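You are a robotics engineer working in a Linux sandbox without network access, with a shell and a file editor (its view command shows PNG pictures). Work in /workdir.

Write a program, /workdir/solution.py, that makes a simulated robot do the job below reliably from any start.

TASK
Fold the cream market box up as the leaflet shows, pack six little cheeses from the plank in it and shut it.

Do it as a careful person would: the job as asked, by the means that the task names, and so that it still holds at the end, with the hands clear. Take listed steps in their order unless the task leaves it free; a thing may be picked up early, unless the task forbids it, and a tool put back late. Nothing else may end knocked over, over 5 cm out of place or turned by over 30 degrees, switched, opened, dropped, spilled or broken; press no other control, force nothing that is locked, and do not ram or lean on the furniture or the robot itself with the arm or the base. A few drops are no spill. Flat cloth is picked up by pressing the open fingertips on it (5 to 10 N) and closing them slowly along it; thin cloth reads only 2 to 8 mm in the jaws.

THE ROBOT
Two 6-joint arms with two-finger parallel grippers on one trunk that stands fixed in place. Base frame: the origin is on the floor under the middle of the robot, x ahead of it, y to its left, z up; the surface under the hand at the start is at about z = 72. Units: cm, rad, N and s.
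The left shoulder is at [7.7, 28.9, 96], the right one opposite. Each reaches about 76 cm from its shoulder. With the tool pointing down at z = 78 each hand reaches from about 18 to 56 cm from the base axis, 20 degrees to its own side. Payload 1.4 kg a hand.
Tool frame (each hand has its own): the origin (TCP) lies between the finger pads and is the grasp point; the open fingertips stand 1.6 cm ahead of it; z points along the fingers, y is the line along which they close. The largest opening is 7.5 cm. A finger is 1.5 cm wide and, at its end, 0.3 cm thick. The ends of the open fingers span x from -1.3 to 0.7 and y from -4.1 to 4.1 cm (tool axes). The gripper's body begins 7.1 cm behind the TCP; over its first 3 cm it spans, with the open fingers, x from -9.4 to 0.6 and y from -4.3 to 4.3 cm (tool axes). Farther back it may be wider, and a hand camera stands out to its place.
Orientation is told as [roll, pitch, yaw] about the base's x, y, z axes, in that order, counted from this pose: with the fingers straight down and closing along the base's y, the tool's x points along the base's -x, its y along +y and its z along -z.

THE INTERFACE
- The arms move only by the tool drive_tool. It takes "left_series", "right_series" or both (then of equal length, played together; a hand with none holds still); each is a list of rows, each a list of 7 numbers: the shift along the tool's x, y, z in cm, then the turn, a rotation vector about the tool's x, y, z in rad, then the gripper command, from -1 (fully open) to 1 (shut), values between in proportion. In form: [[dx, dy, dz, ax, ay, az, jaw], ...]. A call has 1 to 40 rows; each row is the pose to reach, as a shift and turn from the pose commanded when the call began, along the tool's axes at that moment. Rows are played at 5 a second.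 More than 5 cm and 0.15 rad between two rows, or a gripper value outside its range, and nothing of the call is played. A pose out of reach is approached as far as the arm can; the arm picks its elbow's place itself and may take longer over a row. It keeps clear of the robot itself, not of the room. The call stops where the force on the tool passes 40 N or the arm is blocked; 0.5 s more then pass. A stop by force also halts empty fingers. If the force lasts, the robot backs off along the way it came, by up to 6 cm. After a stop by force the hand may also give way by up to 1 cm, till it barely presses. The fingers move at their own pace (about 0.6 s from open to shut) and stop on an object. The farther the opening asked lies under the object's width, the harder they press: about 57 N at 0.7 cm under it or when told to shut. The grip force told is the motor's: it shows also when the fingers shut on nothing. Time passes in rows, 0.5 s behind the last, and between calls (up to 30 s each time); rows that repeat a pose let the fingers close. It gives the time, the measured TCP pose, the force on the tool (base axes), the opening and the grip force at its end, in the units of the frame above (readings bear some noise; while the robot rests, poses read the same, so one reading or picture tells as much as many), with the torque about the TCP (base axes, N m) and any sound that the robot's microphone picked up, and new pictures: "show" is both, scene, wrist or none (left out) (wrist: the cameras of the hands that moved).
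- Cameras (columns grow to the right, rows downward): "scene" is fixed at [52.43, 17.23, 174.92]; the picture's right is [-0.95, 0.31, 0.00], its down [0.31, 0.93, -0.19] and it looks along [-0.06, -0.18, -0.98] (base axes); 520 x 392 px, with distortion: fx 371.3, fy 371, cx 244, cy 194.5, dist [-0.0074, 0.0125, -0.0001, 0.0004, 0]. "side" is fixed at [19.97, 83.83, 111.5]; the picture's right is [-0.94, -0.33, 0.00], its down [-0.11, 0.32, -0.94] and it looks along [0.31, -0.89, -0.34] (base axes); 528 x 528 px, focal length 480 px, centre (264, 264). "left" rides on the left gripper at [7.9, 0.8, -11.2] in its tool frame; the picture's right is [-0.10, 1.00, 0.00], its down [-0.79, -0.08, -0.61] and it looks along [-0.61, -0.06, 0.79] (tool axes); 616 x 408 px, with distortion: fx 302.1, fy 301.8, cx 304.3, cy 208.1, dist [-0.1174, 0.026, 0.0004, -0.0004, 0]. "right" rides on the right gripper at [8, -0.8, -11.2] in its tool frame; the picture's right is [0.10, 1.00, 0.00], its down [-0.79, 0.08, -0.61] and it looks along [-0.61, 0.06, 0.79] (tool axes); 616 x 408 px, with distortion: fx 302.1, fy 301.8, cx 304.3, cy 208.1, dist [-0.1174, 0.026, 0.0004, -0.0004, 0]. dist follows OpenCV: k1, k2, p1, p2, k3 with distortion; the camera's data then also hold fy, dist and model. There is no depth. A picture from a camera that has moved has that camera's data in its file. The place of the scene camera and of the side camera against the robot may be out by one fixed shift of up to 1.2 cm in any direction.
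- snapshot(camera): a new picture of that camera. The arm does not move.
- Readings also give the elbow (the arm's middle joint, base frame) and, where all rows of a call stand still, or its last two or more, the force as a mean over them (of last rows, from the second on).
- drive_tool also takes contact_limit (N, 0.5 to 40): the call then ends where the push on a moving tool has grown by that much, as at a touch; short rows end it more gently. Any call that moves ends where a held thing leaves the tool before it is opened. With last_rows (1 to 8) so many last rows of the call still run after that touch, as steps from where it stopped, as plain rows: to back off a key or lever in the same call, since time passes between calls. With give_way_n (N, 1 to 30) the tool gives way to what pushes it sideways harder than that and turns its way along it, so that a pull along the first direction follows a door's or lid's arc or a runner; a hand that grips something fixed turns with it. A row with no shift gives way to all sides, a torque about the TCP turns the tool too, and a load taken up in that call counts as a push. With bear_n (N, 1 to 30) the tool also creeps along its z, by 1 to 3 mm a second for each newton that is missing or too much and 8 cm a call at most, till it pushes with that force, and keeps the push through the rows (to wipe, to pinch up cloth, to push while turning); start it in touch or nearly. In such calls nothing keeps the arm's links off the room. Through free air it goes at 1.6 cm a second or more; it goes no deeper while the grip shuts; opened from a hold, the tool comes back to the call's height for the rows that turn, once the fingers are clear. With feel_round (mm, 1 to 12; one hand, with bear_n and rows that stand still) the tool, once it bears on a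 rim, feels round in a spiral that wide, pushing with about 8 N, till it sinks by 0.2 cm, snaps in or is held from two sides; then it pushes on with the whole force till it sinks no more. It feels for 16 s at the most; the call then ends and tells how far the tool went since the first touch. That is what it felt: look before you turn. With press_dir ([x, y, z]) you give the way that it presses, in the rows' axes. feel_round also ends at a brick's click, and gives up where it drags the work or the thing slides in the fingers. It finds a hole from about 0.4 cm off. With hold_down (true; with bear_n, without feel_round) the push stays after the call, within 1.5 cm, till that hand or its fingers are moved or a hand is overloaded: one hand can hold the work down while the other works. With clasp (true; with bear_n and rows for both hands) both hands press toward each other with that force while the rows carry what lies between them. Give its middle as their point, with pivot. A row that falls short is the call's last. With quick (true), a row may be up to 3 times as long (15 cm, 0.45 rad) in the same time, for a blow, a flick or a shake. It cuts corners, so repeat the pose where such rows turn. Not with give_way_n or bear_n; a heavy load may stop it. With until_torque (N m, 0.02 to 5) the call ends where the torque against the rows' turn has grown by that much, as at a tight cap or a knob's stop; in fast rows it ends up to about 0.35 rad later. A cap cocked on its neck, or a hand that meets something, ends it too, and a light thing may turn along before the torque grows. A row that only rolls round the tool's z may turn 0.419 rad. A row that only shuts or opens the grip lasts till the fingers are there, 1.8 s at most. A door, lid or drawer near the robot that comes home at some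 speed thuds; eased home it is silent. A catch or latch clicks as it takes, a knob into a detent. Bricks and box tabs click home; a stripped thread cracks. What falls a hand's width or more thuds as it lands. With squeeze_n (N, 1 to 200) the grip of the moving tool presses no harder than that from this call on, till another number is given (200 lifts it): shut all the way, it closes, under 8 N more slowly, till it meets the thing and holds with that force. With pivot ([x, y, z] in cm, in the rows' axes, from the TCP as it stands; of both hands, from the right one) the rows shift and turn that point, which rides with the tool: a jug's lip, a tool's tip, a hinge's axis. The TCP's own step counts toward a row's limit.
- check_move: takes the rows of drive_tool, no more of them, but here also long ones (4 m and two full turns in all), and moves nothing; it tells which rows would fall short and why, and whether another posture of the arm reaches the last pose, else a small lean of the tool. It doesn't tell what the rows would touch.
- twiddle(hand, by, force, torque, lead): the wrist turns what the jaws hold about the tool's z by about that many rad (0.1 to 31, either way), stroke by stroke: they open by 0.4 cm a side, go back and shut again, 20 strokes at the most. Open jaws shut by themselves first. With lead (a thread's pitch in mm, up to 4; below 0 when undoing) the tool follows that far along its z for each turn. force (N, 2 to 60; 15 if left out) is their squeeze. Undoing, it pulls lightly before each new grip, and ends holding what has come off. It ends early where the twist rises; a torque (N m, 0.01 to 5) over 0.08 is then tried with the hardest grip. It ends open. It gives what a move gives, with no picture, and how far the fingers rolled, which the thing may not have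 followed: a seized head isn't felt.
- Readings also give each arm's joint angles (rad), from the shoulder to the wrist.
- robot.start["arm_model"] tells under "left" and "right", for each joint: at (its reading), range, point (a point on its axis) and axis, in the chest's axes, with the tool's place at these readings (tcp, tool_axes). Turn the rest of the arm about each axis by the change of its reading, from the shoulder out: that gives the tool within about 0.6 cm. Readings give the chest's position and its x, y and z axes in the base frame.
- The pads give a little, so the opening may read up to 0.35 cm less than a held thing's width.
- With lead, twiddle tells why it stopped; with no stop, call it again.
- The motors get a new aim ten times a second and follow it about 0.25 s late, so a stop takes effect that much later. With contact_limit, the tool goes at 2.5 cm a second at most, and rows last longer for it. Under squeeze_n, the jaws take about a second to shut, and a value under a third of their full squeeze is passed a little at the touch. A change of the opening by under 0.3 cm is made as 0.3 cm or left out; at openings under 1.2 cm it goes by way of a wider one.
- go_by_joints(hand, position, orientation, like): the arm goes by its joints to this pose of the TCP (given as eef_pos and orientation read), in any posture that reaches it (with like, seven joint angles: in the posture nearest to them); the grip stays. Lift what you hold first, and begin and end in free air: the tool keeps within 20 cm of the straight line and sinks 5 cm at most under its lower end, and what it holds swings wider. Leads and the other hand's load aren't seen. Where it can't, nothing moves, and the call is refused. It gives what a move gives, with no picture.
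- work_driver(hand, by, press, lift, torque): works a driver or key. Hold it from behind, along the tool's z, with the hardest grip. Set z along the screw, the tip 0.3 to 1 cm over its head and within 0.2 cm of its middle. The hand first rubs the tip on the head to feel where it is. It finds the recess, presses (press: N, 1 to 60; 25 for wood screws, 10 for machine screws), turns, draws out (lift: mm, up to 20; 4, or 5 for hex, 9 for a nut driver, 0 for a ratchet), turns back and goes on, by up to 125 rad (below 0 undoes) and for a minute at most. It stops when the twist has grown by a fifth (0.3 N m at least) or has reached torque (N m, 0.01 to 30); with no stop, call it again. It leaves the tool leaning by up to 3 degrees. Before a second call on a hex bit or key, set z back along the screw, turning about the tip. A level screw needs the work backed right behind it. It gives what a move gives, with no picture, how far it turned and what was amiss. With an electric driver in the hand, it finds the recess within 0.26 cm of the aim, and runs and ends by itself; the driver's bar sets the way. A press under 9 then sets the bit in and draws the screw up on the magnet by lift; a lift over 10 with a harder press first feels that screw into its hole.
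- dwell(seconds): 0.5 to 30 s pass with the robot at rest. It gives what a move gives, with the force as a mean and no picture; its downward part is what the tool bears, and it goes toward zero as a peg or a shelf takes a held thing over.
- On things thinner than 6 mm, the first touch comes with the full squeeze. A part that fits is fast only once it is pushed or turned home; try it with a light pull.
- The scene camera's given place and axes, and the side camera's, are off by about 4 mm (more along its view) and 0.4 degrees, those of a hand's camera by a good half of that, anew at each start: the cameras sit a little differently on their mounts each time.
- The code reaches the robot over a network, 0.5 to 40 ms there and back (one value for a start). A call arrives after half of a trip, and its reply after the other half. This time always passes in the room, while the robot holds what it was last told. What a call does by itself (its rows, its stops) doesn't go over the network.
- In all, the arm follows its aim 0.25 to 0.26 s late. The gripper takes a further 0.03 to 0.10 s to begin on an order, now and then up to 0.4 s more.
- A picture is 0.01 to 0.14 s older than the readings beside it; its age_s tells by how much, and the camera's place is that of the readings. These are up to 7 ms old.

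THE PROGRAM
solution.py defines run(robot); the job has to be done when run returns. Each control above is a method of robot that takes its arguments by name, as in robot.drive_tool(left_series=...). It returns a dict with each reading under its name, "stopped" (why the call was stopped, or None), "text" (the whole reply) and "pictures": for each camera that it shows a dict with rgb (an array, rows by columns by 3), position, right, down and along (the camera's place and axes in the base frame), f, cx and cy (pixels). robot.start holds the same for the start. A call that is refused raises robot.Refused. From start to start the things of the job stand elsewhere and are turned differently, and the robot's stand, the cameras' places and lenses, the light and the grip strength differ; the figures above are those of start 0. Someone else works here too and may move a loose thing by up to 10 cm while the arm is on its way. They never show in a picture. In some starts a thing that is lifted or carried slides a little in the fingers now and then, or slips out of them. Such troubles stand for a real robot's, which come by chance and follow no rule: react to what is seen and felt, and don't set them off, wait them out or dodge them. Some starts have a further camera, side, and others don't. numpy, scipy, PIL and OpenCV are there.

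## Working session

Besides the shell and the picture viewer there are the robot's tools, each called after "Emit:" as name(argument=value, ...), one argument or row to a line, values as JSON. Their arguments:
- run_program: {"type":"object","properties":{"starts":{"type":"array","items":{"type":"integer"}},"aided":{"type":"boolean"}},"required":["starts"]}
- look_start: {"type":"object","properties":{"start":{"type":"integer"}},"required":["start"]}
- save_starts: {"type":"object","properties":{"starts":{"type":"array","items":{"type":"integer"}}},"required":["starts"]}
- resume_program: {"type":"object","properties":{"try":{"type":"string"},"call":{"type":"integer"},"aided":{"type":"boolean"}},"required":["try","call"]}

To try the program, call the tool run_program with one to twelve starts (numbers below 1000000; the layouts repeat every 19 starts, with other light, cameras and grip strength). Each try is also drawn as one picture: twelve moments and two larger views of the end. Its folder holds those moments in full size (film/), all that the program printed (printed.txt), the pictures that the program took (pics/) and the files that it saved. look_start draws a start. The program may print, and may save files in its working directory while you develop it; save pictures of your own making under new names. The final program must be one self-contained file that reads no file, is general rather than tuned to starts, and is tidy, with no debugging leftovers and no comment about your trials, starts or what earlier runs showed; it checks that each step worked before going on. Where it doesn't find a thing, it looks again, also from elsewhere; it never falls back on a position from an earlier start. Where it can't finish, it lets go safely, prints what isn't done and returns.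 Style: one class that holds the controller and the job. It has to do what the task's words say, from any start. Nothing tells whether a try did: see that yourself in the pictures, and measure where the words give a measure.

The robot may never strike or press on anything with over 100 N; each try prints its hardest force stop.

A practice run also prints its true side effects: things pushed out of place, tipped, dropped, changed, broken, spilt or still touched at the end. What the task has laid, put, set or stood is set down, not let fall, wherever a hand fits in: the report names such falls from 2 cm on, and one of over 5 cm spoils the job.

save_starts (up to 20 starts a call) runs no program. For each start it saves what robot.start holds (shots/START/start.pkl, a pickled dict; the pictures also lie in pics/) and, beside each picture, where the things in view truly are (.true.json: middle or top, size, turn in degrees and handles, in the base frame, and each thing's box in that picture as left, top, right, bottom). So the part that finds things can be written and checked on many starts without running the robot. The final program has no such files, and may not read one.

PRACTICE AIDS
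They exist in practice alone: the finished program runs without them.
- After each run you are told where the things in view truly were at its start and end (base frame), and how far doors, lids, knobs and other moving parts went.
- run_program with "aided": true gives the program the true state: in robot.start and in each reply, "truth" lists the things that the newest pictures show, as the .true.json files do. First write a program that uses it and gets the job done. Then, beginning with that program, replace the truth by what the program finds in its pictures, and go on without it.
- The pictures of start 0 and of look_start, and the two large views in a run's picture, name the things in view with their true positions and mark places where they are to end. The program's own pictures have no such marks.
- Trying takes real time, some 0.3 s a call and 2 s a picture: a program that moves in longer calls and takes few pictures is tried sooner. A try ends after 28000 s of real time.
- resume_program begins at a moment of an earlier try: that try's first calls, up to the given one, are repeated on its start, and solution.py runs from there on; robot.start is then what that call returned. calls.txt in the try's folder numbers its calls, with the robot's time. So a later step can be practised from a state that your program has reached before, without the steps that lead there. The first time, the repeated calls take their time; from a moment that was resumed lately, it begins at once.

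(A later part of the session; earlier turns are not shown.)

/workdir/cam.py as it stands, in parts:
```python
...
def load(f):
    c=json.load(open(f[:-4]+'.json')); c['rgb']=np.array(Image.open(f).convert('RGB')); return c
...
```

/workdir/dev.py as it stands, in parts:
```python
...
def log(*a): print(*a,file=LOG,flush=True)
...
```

Emit:
run_program(
  starts=[0,5],
  aided=true,
)

```text
start 0: the program ran to its end; ended at 285 s after 117 calls; force stops 0; side effects: cheese box right side is still touched; cheese box left side is still touched; picture: runs/063_start0/film.png
truly, at the start (base frame, cm): cream market box middle [41.6, 13.0, 72.1], turned -88.0 degrees; little cheese middle [45.0, -17.7, 74.2], turned 120.0 degrees; cream market box inside top [41.8, 13.0, 72.3], turned -88.0 degrees; little cheese middle [36.8, -17.7, 74.2], turned -5.0 degrees; little cheese middle [36.8, -9.3, 74.2], turned -59.0 degrees; little cheese middle [53.2, -17.7, 74.2], turned 66.0 degrees; little cheese middle [45.0, -9.3, 74.2], turned -162.0 degrees; little cheese middle [53.2, -9.3, 74.2], turned -56.0 degrees; plank middle [45.0, -13.5, 72.5], turned -90.0 degrees; cream market box front wall middle [32.0, 12.6, 72.1], turned to -0.0 degrees (shut 90.0, open 0.0); cream market box wall top middle [29.2, 12.5, 72.1], turned to 0.0 degrees (shut 90.0, open 0.0); cream market box inner wall middle [26.5, 12.4, 72.1], turned to 0.0 degrees (shut 90.0, open 0.0); cream market box right front ear middle [32.4, 0.5, 72.1], turned to -0.0 degrees (shut 90.0, open 0.0); cream market box right side middle [42.1, 0.9, 72.1], turned to 0.0 degrees (shut 90.0, open 0.0); cream market box left front ear middle [31.4, 24.7, 72.1], turned to -0.0 degrees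 (shut 90.0, open 0.0); cream market box left side middle [41.2, 25.1, 72.1], turned to -0.0 degrees (shut 90.0, open 0.0)
truly, at the end (base frame, cm): cream market box middle [37.2, 12.5, 72.1], turned -89.0 degrees; little cheese middle [45.0, -17.7, 74.2], turned 120.0 degrees; cream market box inside top [37.4, 12.5, 72.3], turned -89.0 degrees; little cheese middle [36.8, -17.7, 74.2], turned -5.0 degrees; little cheese middle [36.8, -9.3, 74.2], turned -59.0 degrees; little cheese middle [53.2, -17.7, 74.2], turned 66.0 degrees; little cheese middle [45.0, -9.3, 74.2], turned -162.0 degrees; little cheese middle [53.2, -9.3, 74.2], turned -56.0 degrees; cream market box left side middle [37.1, 22.1, 74.6], turned to 90.4 degrees (shut 90.0, open 0.0); cream market box right side middle [37.4, 2.9, 74.6], turned to 92.0 degrees (shut 90.0, open 0.0); cream market box left back ear middle [44.3, 19.5, 74.6], turned to 82.4 degrees (shut 90.0, open 0.0); cream market box left front ear middle [29.9, 19.1, 74.6], turned to 82.6 degrees (shut 90.0, open 0.0); cream market box right back ear middle [44.5, 5.8, 74.5], turned to 82.7 degrees (shut 90.0, open 0.0); cream market box right front ear middle [30.1, 5.7, 74.5], turned to 82.5 degrees (shut 90.0, open 0.0); cream market box back wall middle [46.9, 12.7, 72.2], turned to 1.2 degrees (shut 90.0, open 0.0); cream market box front wall middle [27.6, 12.3, 72.2], turned to -0.0 degrees (shut 90.0, open 0.0)
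truly, parts that move: cream market box front wall turns from 90 (shut) to 0 (open) degrees: -0 at the start, -0 to 1 on the way, -0 at the end; cream market box wall top turns from 90 (shut) to 0 (open) degrees: 0 at the start, 0 to 0 on the way, 0 at the end; cream market box inner wall turns from 90 (shut) to 0 (open) degrees: 0 at the start, 0 to 0 on the way, 0 at the end; cream market box right front ear turns from 90 (shut) to 0 (open) degrees: -0 at the start, -8.5 to 139.1 on the way, 82.5 at the end; cream market box right side turns from 90 (shut) to 0 (open) degrees: 0 at the start, 0 to 140.2 on the way, 92 at the end; cream market box left front ear turns from 90 (shut) to 0 (open) degrees: -0 at the start, -8.2 to 139.4 on the way, 82.6 at the end; cream market box left side turns from 90 (shut) to 0 (open) degrees: -0 at the start, -0 to 140.1 on the way, 90.4 at the end; cream market box left back ear turns from 90 (shut) to 0 (open) degrees: 0 at the start, -8.5 to 139 on the way, 82.4 at the end

start 5: the program ran to its end; ended at 403 s after 161 calls; force stops 0; side effects: cheese box inner is still touched; picture: runs/063_start5/film.png
truly, at the start (base frame, cm): cream market box middle [45.1, 16.6, 72.1], turned -91.0 degrees; little cheese middle [33.8, -8.9, 74.2], turned -62.0 degrees; cream market box inside top [45.3, 16.6, 72.3], turned -91.0 degrees; little cheese middle [33.5, -17.3, 74.2], turned -7.0 degrees; little cheese middle [49.8, -18.1, 74.2], turned 63.0 degrees; little cheese middle [42.0, -9.3, 74.2], turned -164.0 degrees; little cheese middle [50.2, -9.7, 74.2], turned -59.0 degrees; little cheese middle [41.6, -17.7, 74.2], turned 117.0 degrees; cream market box right front ear middle [35.2, 4.6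, 72.1], turned to -0.0 degrees (shut 90.0, open 0.0); cream market box wall top middle [32.7, 16.8, 72.1], turned to 0.0 degrees (shut 90.0, open 0.0); plank middle [41.8, -13.5, 72.5], turned -93.0 degrees; cream market box inner wall middle [30.0, 16.8, 72.1], turned to 0.0 degrees (shut 90.0, open 0.0); cream market box front wall middle [35.5, 16.7, 72.1], turned to -0.0 degrees (shut 90.0, open 0.0); cream market box right side middle [44.9, 4.4, 72.1], turned to 0.0 degrees (shut 90.0, open 0.0); cream market box left front ear middle [35.6, 28.8, 72.1], turned to -0.0 degrees (shut 90.0, open 0.0); cream market box right back ear middle [54.5, 4.3, 72.1], turned to 0.0 degrees (shut 90.0, open 0.0)
truly, at the end (base frame, cm): cream market box middle [37.7, 17.2, 72.2], turned -125.0 degrees; little cheese middle [33.8, -8.9, 74.2], turned -62.0 degrees; cream market box inside top [37.8, 17.1, 72.3], turned -125.0 degrees; little cheese middle [33.5, -17.3, 74.2], turned -7.0 degrees; little cheese middle [49.8, -18.1, 74.2], turned 63.0 degrees; little cheese middle [42.0, -9.3, 74.2], turned -164.0 degrees; little cheese middle [50.2, -9.7, 74.2], turned -59.0 degrees; little cheese middle [41.6, -17.7, 74.2], turned 117.0 degrees; cream market box front wall middle [29.8, 22.6, 72.8], turned to 15.3 degrees (shut 90.0, open 0.0); cream market box inner wall middle [28.3, 23.7, 76.3], turned to 53.2 degrees (shut 90.0, open 0.0); cream market box wall top middle [27.7, 24.1, 73.7], turned to 42.2 degrees (shut 90.0, open 0.0); cream market box right front ear middle [27.7, 15.5, 74.9], turned to 82.0 degrees (shut 90.0, open 0.0); cream market box left front ear middle [35.8, 27.1, 74.9], turned to 82.8 degrees (shut 90.0, open 0.0); cream market box right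 side middle [32.0, 9.0, 74.6], turned to 83.2 degrees (shut 90.0, open 0.0); cream market box left side middle [43.3, 25.4, 74.6], turned to 83.5 degrees (shut 90.0, open 0.0); cream market box right back ear middle [39.5, 7.2, 74.9], turned to 81.8 degrees (shut 90.0, open 0.0)
truly, parts that move: cream market box right front ear turns from 90 (shut) to 0 (open) degrees: -0 at the start, -7.6 to 139 on the way, 82 at the end; cream market box wall top turns from 90 (shut) to 0 (open) degrees: 0 at the start, 0 to 97.7 on the way, 42.2 at the end; cream market box inner wall turns from 90 (shut) to 0 (open) degrees: 0 at the start, 0 to 111.1 on the way, 53.2 at the end; cream market box front wall turns from 90 (shut) to 0 (open) degrees: -0 at the start, -0 to 90.7 on the way, 15.3 at the end; cream market box right side turns from 90 (shut) to 0 (open) degrees: 0 at the start, 0 to 139.8 on the way, 83.2 at the end; cream market box left front ear turns from 90 (shut) to 0 (open) degrees: -0 at the start, -9.2 to 140.4 on the way, 82.8 at the end; cream market box right back ear turns from 90 (shut) to 0 (open) degrees: 0 at the start, -7.8 to 138.8 on the way, 81.8 at the end; cream market box left side turns from 90 (shut) to 0 (open) degrees: -0 at the start, -0 to 140.6 on the way, 83.5 at the end
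```

```bash
cd /workdir; ls -d runs/* | tail -2; for d in $(ls -d runs/* | tail -2); do wc -l $d/log.txt; grep -n -E "FAILED|reach|heard|blocked|left the|force" $d/log.txt | cut -c1-260; tail -n 3 $d/log.txt | cut -c1-200; done
```

```text
runs/063_start0
runs/063_start5
93 runs/063_start0/log.txt
92:FAILED the right hand has no hold
114 pinch r(-0.0 -9.7 4.6) d(-0.0 0.5 3.1) F(0.4 -1.5 8.8) B(0.0 0.1)+0/0 LS=90 RS=92 LBE=82 LFE=83 RBE=83 RFE=82 
FAILED the right hand has no hold
117 look B(0.0 0.1)+0/0 LS=90 RS=92 LBE=82 LFE=83 RBE=83 RFE=82
129 runs/063_start5/log.txt
128:FAILED the right hand has no hold
158 carry r(-6.5 -4.8 2.1) d(0.3 0.2 0.3) F(0.3 -1.8 0.6) B(3.2 -6.6)-15/0 FW=15 IW=53 WT=42 RFE=82 LFE=83 RS=83 LS=84 RBE=82 
FAILED the right hand has no hold
161 look B(3.3 -6.0)-15/0 FW=15 IW=53 WT=42 RFE=82 LFE=83 RS=83 LS=84 RBE=82
```

```bash
cd /workdir; ls -l --time-style=full-iso runs/063_start0/pics | sed -n '2p;$p' | cut -c30-; ls -l --time-style=full-iso runs/063_start5/pics | sed -n '2p;$p'| cut -c30-; ls runs/063_start0/pics/*.png | wc -l; ls runs/063_start5/pics/*.png | wc -l; sed -n '24,46p;84,93p' runs/063_start0/log.txt | cut -c1-150; echo; sed -n '92,129p' runs/063_start5/log.txt | cut -c1-175
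```

```text
75 1970-01-01 00:00:00.000000000 +0000 000_left.json
76 1970-01-01 00:00:00.000000000 +0000 140_right.png
71 1970-01-01 00:00:00.000000000 +0000 000_left.json
07 1970-01-01 00:00:00.000000000 +0000 188_right.png
42
51
24  r(-7.5 -54.7 21.8) d(-0.0 0.1 -0.2) F(-0.5 0.7 0.0) B(0.0 0.0)+0/0  
25  l(-0.1 16.1 8.1) d(-0.1 0.3 0.1) F(-0.3 0.1 0.3) r(-0.1 -10.6 8.1) d(-0.1 -0.0 0.1) F(-2.9 -1.8 0.0) B(0.0 0.0)+0/0  
28 look B(0.0 0.0)+0/0 
29 pin l(-0.1 15.8 1.8) d(-0.1 0.3 0.3) F(0.7 0.1 -0.5) r(-0.9 -10.9 -0.0) d(-0.9 -0.3 -0.5) F(-1.6 -1.9 11.7) B(0.0 0.0)+0/0  
30 edge l(-0.1 14.0 0.0) d(-0.1 -0.5 0.0) F(1.7 5.4 3.0) B(0.0 0.0)+0/0  
31 prise l(0.2 11.6 3.5) d(0.2 0.6 -0.1) F(-0.0 2.0 0.1) B(-0.0 -0.2)+0/12 RS=12 LS=3 BW=3 
32  l(-0.1 10.6 3.8) d(-0.1 0.1 -0.2) F(0.3 -0.5 -0.4) B(0.1 -0.2)+0/12 LS=4 RS=12 BW=3 
33 pinch l(-0.1 10.5 4.1) d(-0.1 -0.0 0.1) F(-0.3 -0.3 -0.1) w0.23 B(-0.0 -0.1)+0/10 LS=24 RS=10 BW=2 
34 tip l(-0.3 3.6 15.9) d(-0.3 0.6 -0.3) F(-2.0 2.8 -0.7) w0.23 B(-0.1 -3.1)+1/49 LS=28 RS=47 BW=16 
36  l(-0.2 8.9 9.5) d(-0.2 0.2 0.1) F(2.8 2.7 0.5) w0.23 B(0.1 -0.7)+0/26 LS=25 RS=26 BW=7 
37  r(-1.9 -20.0 12.8) d(0.1 -0.0 -0.2) F(-0.2 0.3 -1.2) B(0.1 -0.8)+0/26 LS=25 BW=7 RS=25 
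38 lay l(0.1 9.7 1.4) d(0.1 -0.4 0.5) F(-0.6 0.2 0.7) w0.23 B(0.5 -0.5)+0/0 LS=66 BW=2 RS=25 
39 carry l(-0.1 9.7 1.6) d(-0.1 -0.4 -0.1) F(-1.4 -1.0 0.6) w0.23 B(0.1 -0.6)+0/1 LS=67 BW=2 
40 over l(0.8 8.2 1.3) d(0.8 -0.4 1.0) F(-1.0 1.3 6.9) w0.27 B(1.1 -0.2)+1/0 LS=139 LFE=-4 LBE=-4 
42 back l(0.7 9.7 1.6) d(0.7 0.0 0.4) F(2.4 -1.0 -0.5) w0.23 B(1.2 -0.0)+1/0 LS=88 
43  r(-1.0 -17.5 7.2) d(0.0 0.0 0.2) F(0.2 -0.1 -0.5) B(0.4 -0.1)+1/0 LS=88 RS=24 
46 look B(0.4 -0.1)+1/0 LS=88 RS=24
47 scoop r(-0.1 -11.3 0.8) d(-0.1 -0.9 -0.5) F(0.9 0.3 -1.5) B(0.0 0.3)+0/0 LS=88 RS=28 
48 pinch r(0.5 -10.2 2.1) d(0.5 0.1 0.7) F(0.1 -0.4 0.3) w0.23 B(0.3 0.8)+1/0 LS=89 RS=58 
49 leave l(-0.4 10.4 8.3) d(-0.1 0.1 -0.3) F(-1.0 0.7 -0.3) B(0.3 0.8)+1/0 RS=58 LS=83 
50  l(-5.4 23.4 21.8) d(-0.1 -0.1 -0.2) F(-2.5 -0.6 -1.5) B(0.3 0.8)+1/0 RS=58 
51 carry r(0.6 -9.9 1.9) d(0.6 0.5 0.3) F(0.8 0.8 0.2) w0.23 B(0.2 1.4)+1/0 RS=58 
52 over r(0.7 -7.8 1.7) d(0.7 0.7 1.4) F(-2.0 -1.7 3.8) w0.23 B(1.6 -0.5)-1/0 RS=140 RFE=-4 RBE=-4 LS=83 
104 over r(4.2 -8.4 2.7) d(-0.1 0.0 -0.3) F(1.5 3.2 -0.9) w0.23 B(0.1 0.0)+1/0 LS=89 RBE=139 RS=71 LBE=82 LFE=83 BW=2 RFE=82 
106 back r(6.3 -7.6 3.4) d(-0.3 -0.2 0.0) F(-0.1 1.1 0.1) w0.23 B(0.1 0.0)+1/2 LS=91 RBE=96 LBE=82 RS=70 LFE=83 BW=2 RFE=82 
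107 off r(6.2 -8.8 8.4) d(-0.3 0.1 -0.6) F(3.1 3.9 0.2) B(0.1 0.0)+1/0 LS=89 RBE=83 LBE=82 LFE=83 RS=70 RFE=82 
108 carry l(0.1 9.9 1.6) d(0.1 0.3 0.1) F(1.5 1.1 1.0) w0.19 B(0.2 0.4)+1/0 LS=90 RBE=83 LBE=82 LFE=83 RS=70 
109  r(-0.3 -10.1 8.1) d(-0.3 -0.1 -0.4) F(-1.0 -1.3 -0.6) B(0.1 -0.0)+1/0 LS=90 LBE=82 RS=70 LFE=83 RBE=83 RFE=82 
112 look B(0.1 -0.0)+1/0 LS=90 LBE=82 RS=70 LFE=83 RBE=83 RFE=82
113 at r(-0.1 -10.1 4.8) d(-0.1 -0.0 3.3) F(-2.4 -3.8 10.6) B(0.0 0.0)+0/0 LS=90 RS=66 LBE=82 RBE=83 LFE=83 RFE=82 
114 pinch r(-0.0 -9.7 4.6) d(-0.0 0.5 3.1) F(0.4 -1.5 8.8) B(0.0 0.1)+0/0 LS=90 RS=92 LBE=82 LFE=83 RBE=83 RFE=82 
FAILED the right hand has no hold
117 look B(0.0 0.1)+0/0 LS=90 RS=92 LBE=82 LFE=83 RBE=83 RFE=82

115  r(-0.0 -9.8 1.7) d(-0.0 -0.1 0.2) F(-4.2 -2.9 0.3) w0.20 B(0.0 0.0)+1/0 RS=89 LS=90 LBE=83 RBE=82 RFE=82 LFE=83 
116 pitch l(6.8 9.7 7.3) d(0.1 0.1 0.2) F(-0.8 -0.2 -0.8) w0.20 r(6.7 -9.7 7.4) d(0.0 -0.0 0.3) F(1.7 -0.1 3.3) w0.20 B(8.6 0.1)+0/63 RS=88 LS=90 LBE=83 RBE=82 RFE=87 LFE=88 F
118 unpitch l(0.2 9.9 1.8) d(0.2 0.2 0.2) F(-0.8 -0.2 0.4) w0.20 r(-0.0 -9.7 1.8) d(-0.0 -0.1 0.3) F(-3.1 -1.0 0.4) w0.20 B(0.1 0.2)+0/0 RS=89 LS=90 LBE=83 RBE=82 RFE=83 LFE=8
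119 leave r(-0.1 -9.7 8.3) d(-0.1 -0.0 -0.5) F(-2.1 -1.7 0.3) B(0.1 0.2)+0/0 LS=90 LBE=83 RS=84 LFE=86 RBE=82 RFE=82 FW=31 
120  r(-2.1 -20.1 13.8) d(-0.1 -0.1 -0.2) F(2.3 1.2 0.2) B(0.1 0.2)+0/0 LS=90 LBE=83 LFE=86 FW=31 RS=84 
121 carry l(-0.4 9.8 1.9) d(-0.4 0.1 0.3) F(-4.2 0.4 0.5) w0.20 B(-0.7 0.0)-1/1 LS=90 LBE=83 LFE=85 FW=31 
122  r(-18.1 -3.1 12.3) d(-0.1 -0.1 -0.0) F(-0.7 -2.6 0.9) B(-0.1 0.1)-0/1 LS=90 LBE=83 LFE=85 FW=31 RFE=82 
125 look B(-0.1 0.1)-0/1 LS=90 LBE=83 LFE=85 FW=31 RFE=82
126  r(-17.8 -2.9 3.3) d(0.0 0.1 0.3) F(0.5 -1.6 0.9) B(0.0 0.0)+0/1 LS=90 LBE=83 LFE=85 FW=31 RFE=82 
127 90 r(-6.7 -3.0 9.0) d(0.6 0.0 0.5) F(0.1 2.0 -0.8) B(0.2 0.0)+0/1 LS=90 IW=5 WT=6 LBE=83 LFE=89 RFE=89 FW=87 RS=82 
128 t70 r(-2.3 -3.2 6.8) d(-0.0 -0.2 0.1) F(-0.5 1.1 3.5) B(0.9 -0.1)+3/0 LS=90 WT=56 IW=14 FW=91 RFE=98 LBE=83 LFE=94 RS=82 
129 t100 r(-3.5 -3.0 4.1) d(-0.6 -0.0 -0.4) F(-3.2 -1.6 4.5) B(0.1 0.0)+1/0 LS=90 WT=95 IW=12 FW=90 RFE=94 LBE=83 LFE=91 RS=90 
130 t145 r(-4.5 -2.8 2.7) d(-0.3 0.2 0.5) F(1.7 3.0 6.7) B(0.0 0.2)+0/0 LS=90 WT=98 IW=42 RFE=92 FW=90 LBE=83 LFE=90 RS=90 
131 low r(-5.7 -2.7 1.8) d(-0.3 0.3 1.1) F(-2.5 -0.5 4.2) B(0.0 0.2)+0/0 LS=90 IW=41 RFE=90 FW=90 WT=97 LBE=83 LFE=90 RS=90 
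132 shut r(-6.9 -2.7 1.6) d(-0.1 0.3 0.9) F(-3.0 -2.3 3.7) w0.85 B(0.1 0.3)+0/0 LS=90 IW=110 FW=90 RFE=90 WT=70 LBE=83 LFE=90 RS=88 
133  r(-7.0 -3.0 2.9) d(-0.2 -0.0 -0.6) F(-1.7 -1.8 -0.2) B(0.1 0.3)+0/0 LS=90 RFE=90 WT=70 IW=108 FW=90 LBE=83 LFE=90 RS=88 
134  r(-7.0 -3.0 3.1) d(-0.2 0.0 -0.4) F(0.3 1.4 -0.3) w0.86 B(0.0 0.3)+0/0 LS=90 RFE=90 WT=69 IW=111 FW=90 LBE=83 LFE=90 RS=88 
135 drag r(-6.9 -2.9 3.0) d(-0.1 0.1 0.5) F(-0.7 -0.8 0.6) w0.86 B(0.1 0.3)+0/0 LS=90 RFE=90 WT=70 IW=110 FW=90 LBE=83 LFE=90 RS=88 
136  r(-7.0 -3.3 6.2) d(-0.2 -0.3 -0.8) F(-0.9 0.4 -1.5) B(0.0 0.2)+0/0 LS=89 IW=62 RFE=84 WT=52 FW=52 LBE=83 LFE=87 RS=86 
137 press r(-6.9 -3.0 7.4) d(-0.1 -0.0 -0.6) F(-2.4 -1.6 -0.1) B(0.0 0.2)+0/0 LS=90 IW=64 WT=53 RFE=85 LBE=83 FW=51 LFE=87 RS=87 
138  r(-7.9 -24.7 15.9) d(0.1 0.3 -0.1) F(1.2 0.9 0.3) B(0.0 0.2)+0/0 LS=90 LBE=83 LFE=87 IW=64 FW=51 WT=53 
139 leave l(0.1 9.8 8.3) d(-0.1 0.0 -0.5) F(-1.4 0.4 -0.7) B(0.0 0.2)+0/0 LS=86 LBE=83 LFE=85 IW=63 WT=53 FW=51 
140  l(2.0 9.7 8.6) d(-0.0 0.0 -0.4) F(0.6 -0.8 0.4) B(0.0 0.2)+0/0 LS=86 LBE=83 LFE=85 IW=63 FW=51 WT=53 
143 look B(0.0 0.2)+0/0 LS=86 LBE=83 LFE=85 IW=63 FW=51 WT=53
144 at l(2.0 9.7 2.0) d(-0.0 -0.0 0.1) F(0.0 0.7 0.2) B(0.0 0.0)+0/0 LS=86 LBE=83 LFE=85 IW=63 FW=51 WT=53 
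145 pinch l(2.0 9.8 2.0) d(0.0 0.1 0.1) F(0.1 -0.6 0.4) w0.20 B(-0.0 -0.1)+0/0 LS=86 LBE=83 LFE=85 IW=63 FW=51 WT=53 
146  l(2.0 9.6 2.1) d(0.0 -0.0 0.1) F(-0.2 0.0 0.2) w0.20 B(0.1 -0.0)+0/0 LS=88 LBE=83 LFE=86 IW=63 FW=51 WT=53 
147 pitch l(-10.6 9.6 5.7) d(0.6 -0.1 0.2) F(-2.7 0.1 1.2) w0.20 B(-13.3 -0.2)-1/75 LS=88 LBE=88 LFE=85 BW=70 IW=62 FW=51 WT=52 
149 unpitch l(2.0 9.6 2.1) d(0.0 -0.1 0.2) F(-0.9 -0.6 -0.7) w0.20 B(0.1 -0.2)+0/0 LS=88 LBE=82 LFE=86 BW=32 IW=62 FW=51 WT=52 
150  r(-6.8 -5.2 9.3) d(0.0 -0.2 0.1) F(0.2 -0.1 0.6) B(0.1 -0.2)+0/0 LS=88 LBE=82 RFE=84 IW=62 LFE=86 WT=52 FW=51 RS=84 
153 look B(0.1 -0.2)+0/0 LS=88 LBE=82 RFE=84 IW=62 LFE=86 WT=52 FW=51 RS=84
154 at r(-6.7 -4.6 5.1) d(0.1 0.4 2.9) F(-2.1 -5.2 10.7) B(0.0 0.2)+0/0 LS=88 RFE=85 IW=62 LBE=82 WT=56 FW=50 RS=87 LFE=86 
155 pinch r(-7.0 -4.4 5.1) d(-0.2 0.6 2.9) F(-2.5 -2.9 8.5) w0.60 B(0.3 0.7)+1/0 LS=89 RFE=84 IW=62 LBE=84 WT=64 FW=30 LFE=84 RS=89 
156 leave l(1.9 10.4 8.9) d(-0.1 0.2 -0.2) F(0.5 0.3 -0.5) B(0.4 1.2)+5/0 RFE=94 IW=70 FW=22 LS=84 WT=57 RS=84 LBE=83 LFE=84 
157  l(-11.1 30.4 21.9) d(0.1 -0.0 -0.1) F(-1.0 -1.2 -1.3) B(0.4 1.1)+5/0 RFE=95 IW=69 FW=23 WT=57 RS=84 LFE=84 RBE=82 LS=84 
158 carry r(-6.5 -4.8 2.1) d(0.3 0.2 0.3) F(0.3 -1.8 0.6) B(3.2 -6.6)-15/0 FW=15 IW=53 WT=42 RFE=82 LFE=83 RS=83 LS=84 RBE=82 
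FAILED the right hand has no hold
161 look B(3.3 -6.0)-15/0 FW=15 IW=53 WT=42 RFE=82 LFE=83 RS=83 LS=84 RBE=82
```

```bash
cd /workdir; for r in 036 037 038 039; do echo "== $r"; sed -n '/^def body/,/try: body/p' runs/${r}_start0/solution.py | grep -v "^def \|try: body" | cut -c1-210 | tail -12; grep -E "IW=(9|10|11)" runs/${r}_start0/log.txt | sed -E 's/ (LS|RS|LBE|RBE|LFE|RFE)=[0-9]+//g' | cut -c1-150 | tail -9; done
python3 - <<'E'
import pickle,numpy as np,cv2
S=pickle.load(open('/workdir/runs/063_start5/shots.pkl','rb'))
print([(s['n'],''.join(k[0] for k in s['pictures'])) for s in S])
out=[]
for s in S:
    if s['n'] in(46,70,125,143):
        row=[]
        for k,p in s['pictures'].items():
            im=p['rgb'] if k=='scene' else p['rgb'][::-1,::-1]
            row.append(cv2.resize(im,(im.shape[1]*330//im.shape[0],330),interpolation=cv2.INTER_AREA))
        out.append(np.hstack(row))
cv2.imwrite('/workdir/tmp/t.png',np.vstack(out)[...,::-1])
E
```

```text
== 036
    c.truth()
    def way(u,z,w,v=-3.0,f=(0,0,0)): return Way((u,v,z),rx(18)@rz(90)@DOWN,w,TIP,f)
    c.move(right=[way(-6.7,2.5,0)]*8,step=1,squeeze_n=200); log(c.reply['right_finger_force'])
    c.move(right=[way(-6.0,2.2,3.5)]*3+[way(-5.0,2.,5)]*3,step=1)
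    c.move(right=[way(-4.8,.9,5,f=(0,0,-3))]*3,step=.7)
    for w in (4,3.0,2.2,0,0):
        c.move(right=[way(-7.3+max(w,1.)/2,.9,w,f=(0,0,-1))]*4,step=.7); log(c.reply['right_finger_force'])
    c.snap('right')
    c.move(right=[way(-6.8,1.5,3)]*4+[way(-6.8,9,3)],step=1.5,show='wrist')
    c.wait(3)
    log(c.true)
    c=Dev(robot,resume=(35,101))
108  r(-7.0 -2.9 0.5) d(-0.2 0.1 -0.4) F(0.6 2.0 0.6) w0.84 B(0.4 -0.1)+1/0 FW=90 IW=110 WT=70 
109  r(-7.0 -2.9 0.5) d(-0.2 0.1 -0.4) F(0.7 0.9 0.1) w0.84 B(0.4 -0.1)+1/0 FW=90 IW=110 WT=70 
111  r(-6.9 -3.1 8.4) d(-0.1 -0.1 -0.6) F(-1.6 -1.6 0.0) B(0.3 -0.1)+1/0 WT=70 IW=108 FW=90 
== 037
    c.truth()
    T=rx(18)@DOWN
    def way(z,f=0,w=0): return Way((-6.7,-4,z),rx(18)@rz(45)@DOWN,w,TIP,(0,0,-f))
    c.move(right=[way(7.5)],step=1)
    c.move(right=[way(5.4)],step=.7)
    for f in (5,10,16,24,32):
        c.move(right=[way(5.2,f)],step=.7)
    c.move(right=[way(9)],step=1.5,show='wrist')
    c.wait(3)
    log(c.true)
    c=Dev(robot,resume=(36,112))
113  r(-6.5 -3.9 8.0) d(0.2 0.1 0.5) F(2.8 1.8 -0.2) B(0.0 0.0)+0/0 WT=70 IW=108 FW=90 
114  r(-6.7 -4.0 5.7) d(0.0 -0.0 0.3) F(0.6 0.7 0.2) B(0.0 0.0)+0/0 WT=70 IW=108 FW=90 
115  r(-6.7 -4.2 5.3) d(-0.0 -0.2 0.1) F(2.2 1.8 5.7) B(0.0 0.0)+0/0 WT=70 IW=107 FW=90 
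116  r(-6.7 -4.2 5.2) d(-0.0 -0.2 -0.0) F(1.6 0.7 10.7) B(0.0 0.0)+0/0 WT=70 IW=107 FW=90 
117  r(-6.8 -4.2 4.9) d(-0.1 -0.2 -0.3) F(-2.0 -0.8 14.3) B(0.0 0.0)+0/0 WT=70 IW=107 FW=90 
118  r(-6.9 -4.3 4.6) d(-0.2 -0.3 -0.6) F(2.5 2.1 22.2) B(0.0 0.0)+0/0 WT=71 IW=106 FW=90 
119  r(-7.2 -4.5 3.8) d(-0.5 -0.5 -1.4) F(-0.4 -0.7 27.9) B(0.0 0.0)+0/0 WT=71 IW=106 FW=90 
120  r(-7.1 -3.8 5.4) d(-0.4 0.2 -3.6) F(-2.4 -2.2 -0.5) B(0.0 0.0)+0/0 WT=70 IW=107 FW=90 stopped in row 1 (right hand): the arm was blocked; the com
== 038
    def way(u,z,w,v=-3.0,f=(0,0,0)): return Way((u,v,z),rx(18)@rz(90)@DOWN,w,TIP,f)
    def L(): log('   ',c.reply['right_finger_force'],{short(k):c.seen.get(k) for k in('front wall','wall top','inner wall','right side','left side')})
    L(); log(list(c.reply))
    for s in (25,12,6,3):
        c.move(right=[way(-6.8,.5,0)]*5,squeeze_n=s); L()
    c.move(right=[way(-6.8,.5,1.5)]*3+[way(-6.8,2.5,1.5)],step=1); L()
    c.move(right=[way(-6.8,2.5,0)]*7,squeeze_n=12); L()
    for f in (6,12,18,24):
        c.move(right=[way(-6.8,2.3,0,f=(0,0,-f))],step=1); L()
    c.move(right=[way(-6.8,1.5,0)],step=1); L()
    c.move(right=[way(-6.8,1.5,3)]*4+[way(-6.8,9,3)],step=1.5); L()
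    c=Dev(robot,resume=(36,109))
113  r(-7.3 -2.8 0.4) d(-0.5 0.2 -0.1) F(-1.9 -0.3 0.7) w0.91 B(0.0 0.0)+0/0 FW=90 IW=109 WT=71 
114  r(-7.3 -3.1 2.0) d(-0.5 -0.1 -0.5) F(2.1 1.6 -0.6) B(0.0 0.0)+0/0 IW=109 FW=90 WT=70 
115  r(-7.3 -3.1 2.0) d(-0.5 -0.1 -0.5) F(-0.1 0.5 -0.1) w0.91 B(0.1 -0.0)+0/0 IW=110 FW=90 WT=70 
116  r(-7.3 -3.1 1.8) d(-0.5 -0.1 -0.5) F(0.4 0.6 5.2) w0.91 B(0.1 -0.0)+0/0 IW=110 FW=90 WT=70 
117  r(-7.5 -3.1 1.5) d(-0.7 -0.1 -0.8) F(-1.7 -0.9 9.1) w0.91 B(0.1 -0.0)+0/0 IW=109 FW=90 WT=71 
118  r(-7.5 -3.2 1.4) d(-0.7 -0.2 -0.9) F(2.4 3.0 15.3) w0.91 B(0.1 -0.0)+0/0 IW=102 FW=90 WT=78 
119  r(-7.6 -3.3 1.0) d(-0.8 -0.3 -1.3) F(0.8 2.4 18.1) w0.91 B(0.1 -0.0)+0/0 IW=100 FW=90 WT=81  heard: click, click
120  r(-7.3 -3.1 1.7) d(-0.5 -0.1 0.2) F(0.4 0.1 0.3) w0.91 B(0.1 -0.1)+0/0 IW=100 FW=90 WT=81 
121  r(-7.0 -3.1 8.5) d(-0.2 -0.1 -0.5) F(-1.7 -0.7 -1.2) B(-0.0 -0.1)+0/0 WT=80 IW=99 FW=90 
== 039
    c.truth()
    c.strict=False; c.roll_front()
    c.move(right=[Way((-8,-25,16),rz(20)@DOWN)])
    c.leave_side('left',0,-10); c.truth()
    g=lambda w,b=0,l=0: c.side_grip('left',90,w,b,.4+l,2,48)
    c.move([g(3.5,0,7)]); c.move([g(3.5)],step=1.5); c.move([g(0)]*5,squeeze_n=200)
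    c.pitch_back()
    c.snap('side')
    log(c.true)
    c=Dev(robot,resume=(34,79))
[(2, 's'), (4, 'l'), (6, 'l'), (8, 'l'), (10, 'l'), (12, 'l'), (15, 'r'), (17, 'r'), (19, 'r'), (21, 'r'), (23, 'r'), (28, 'slr'), (46, 'slr'), (59, 'slr'), (70, 'slr'), (81, 'slr'), (90, 'slr'), (101, 'slr'), (112, 'slr'), (125, 'slr'), (143, 'slr'), (153, 'slr'), (161, 'slr')]
```

View /workdir/tmp/t.png

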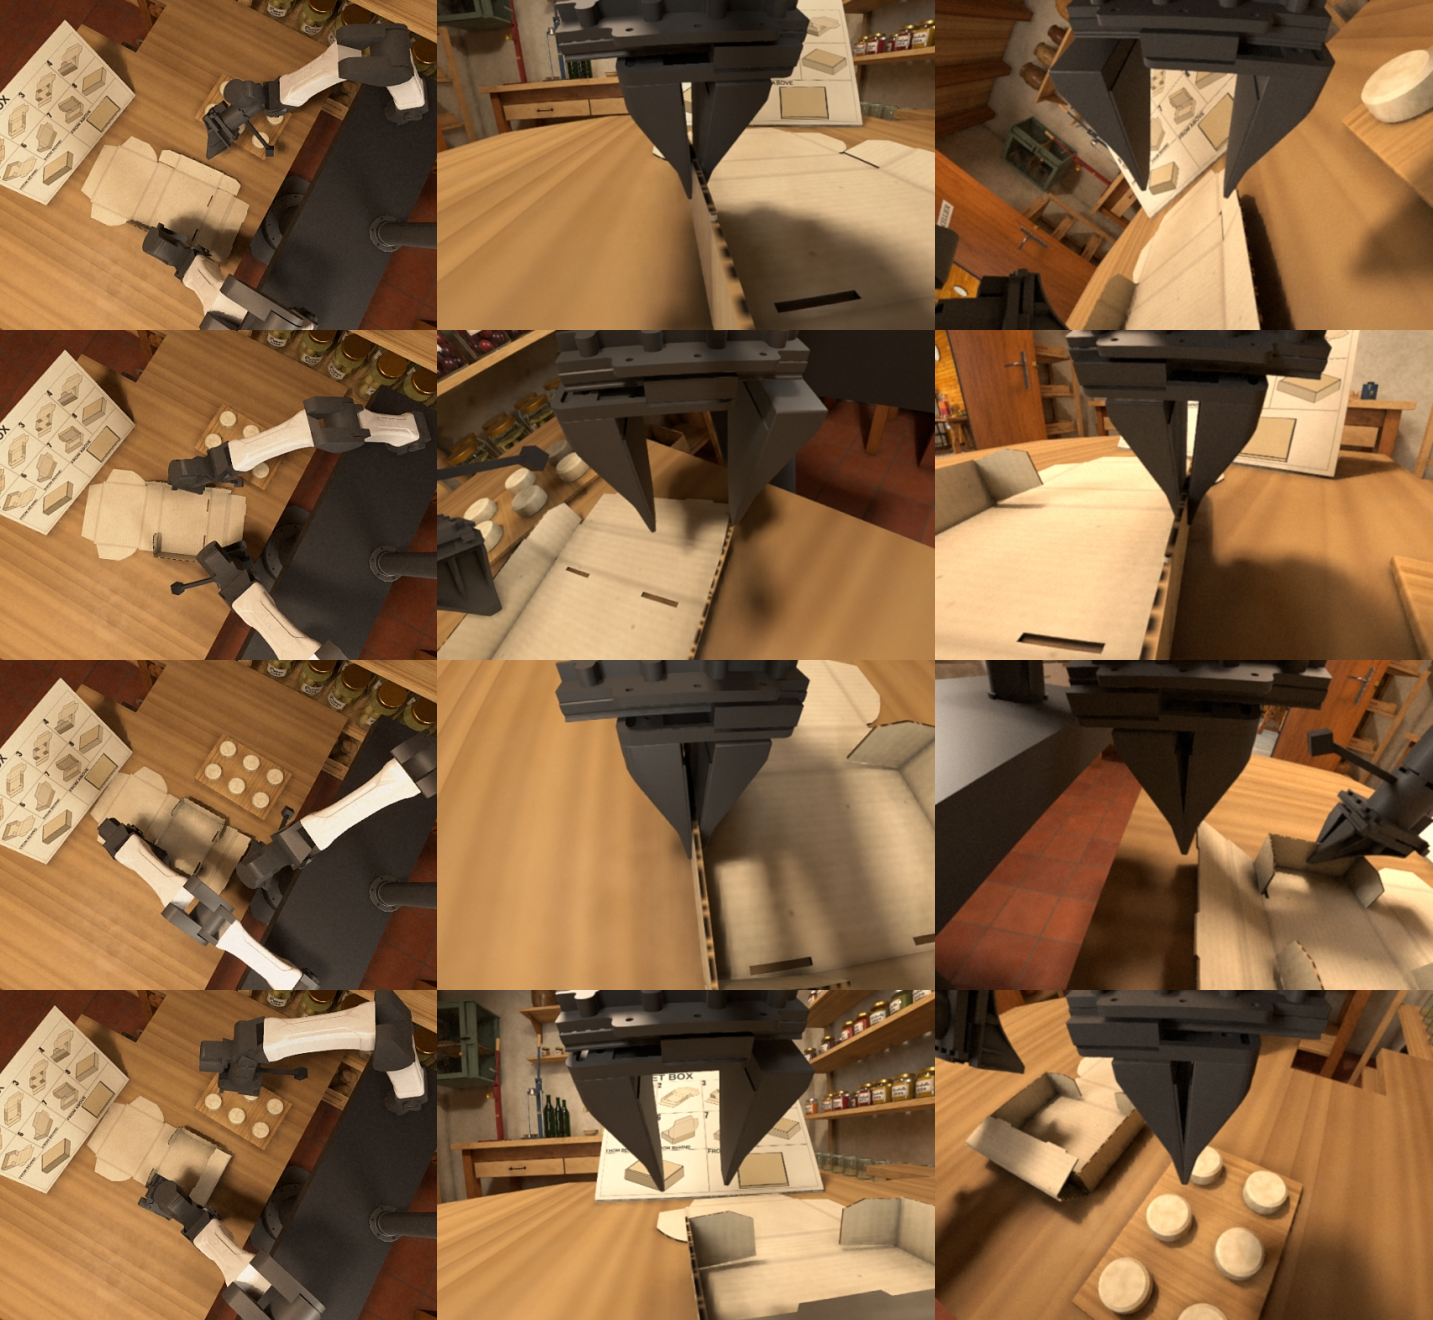

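```bash
cd /workdir; python3 - <<'E'
import pickle,numpy as np,cv2
out=[]
for run,ns in(('063_start5',(125,143)),('063_start0',(70,112))):
  for s in pickle.load(open(f'/workdir/runs/{run}/shots.pkl','rb')):
    if s['n'] in ns:
        row=[]
        for k,p in s['pictures'].items():
            im=p['rgb'] if k=='scene' else p['rgb'][::-1,::-1]
            f=cv2.GaussianBlur(im.astype(np.float32),(0,0),.8)+6
            c=np.log(f[...,2]/f[...,0]); v=cv2.applyColorMap(np.clip((c+1.5)/1.6*255,0,255).astype(np.uint8),cv2.COLORMAP_TURBO)
            row.append(cv2.resize(v,(im.shape[1]*300//im.shape[0],300),interpolation=cv2.INTER_AREA))
        out.append(np.hstack(row))
cv2.imwrite('/workdir/tmp/t.png',np.vstack(out))
E
```

```text
(no output)
```

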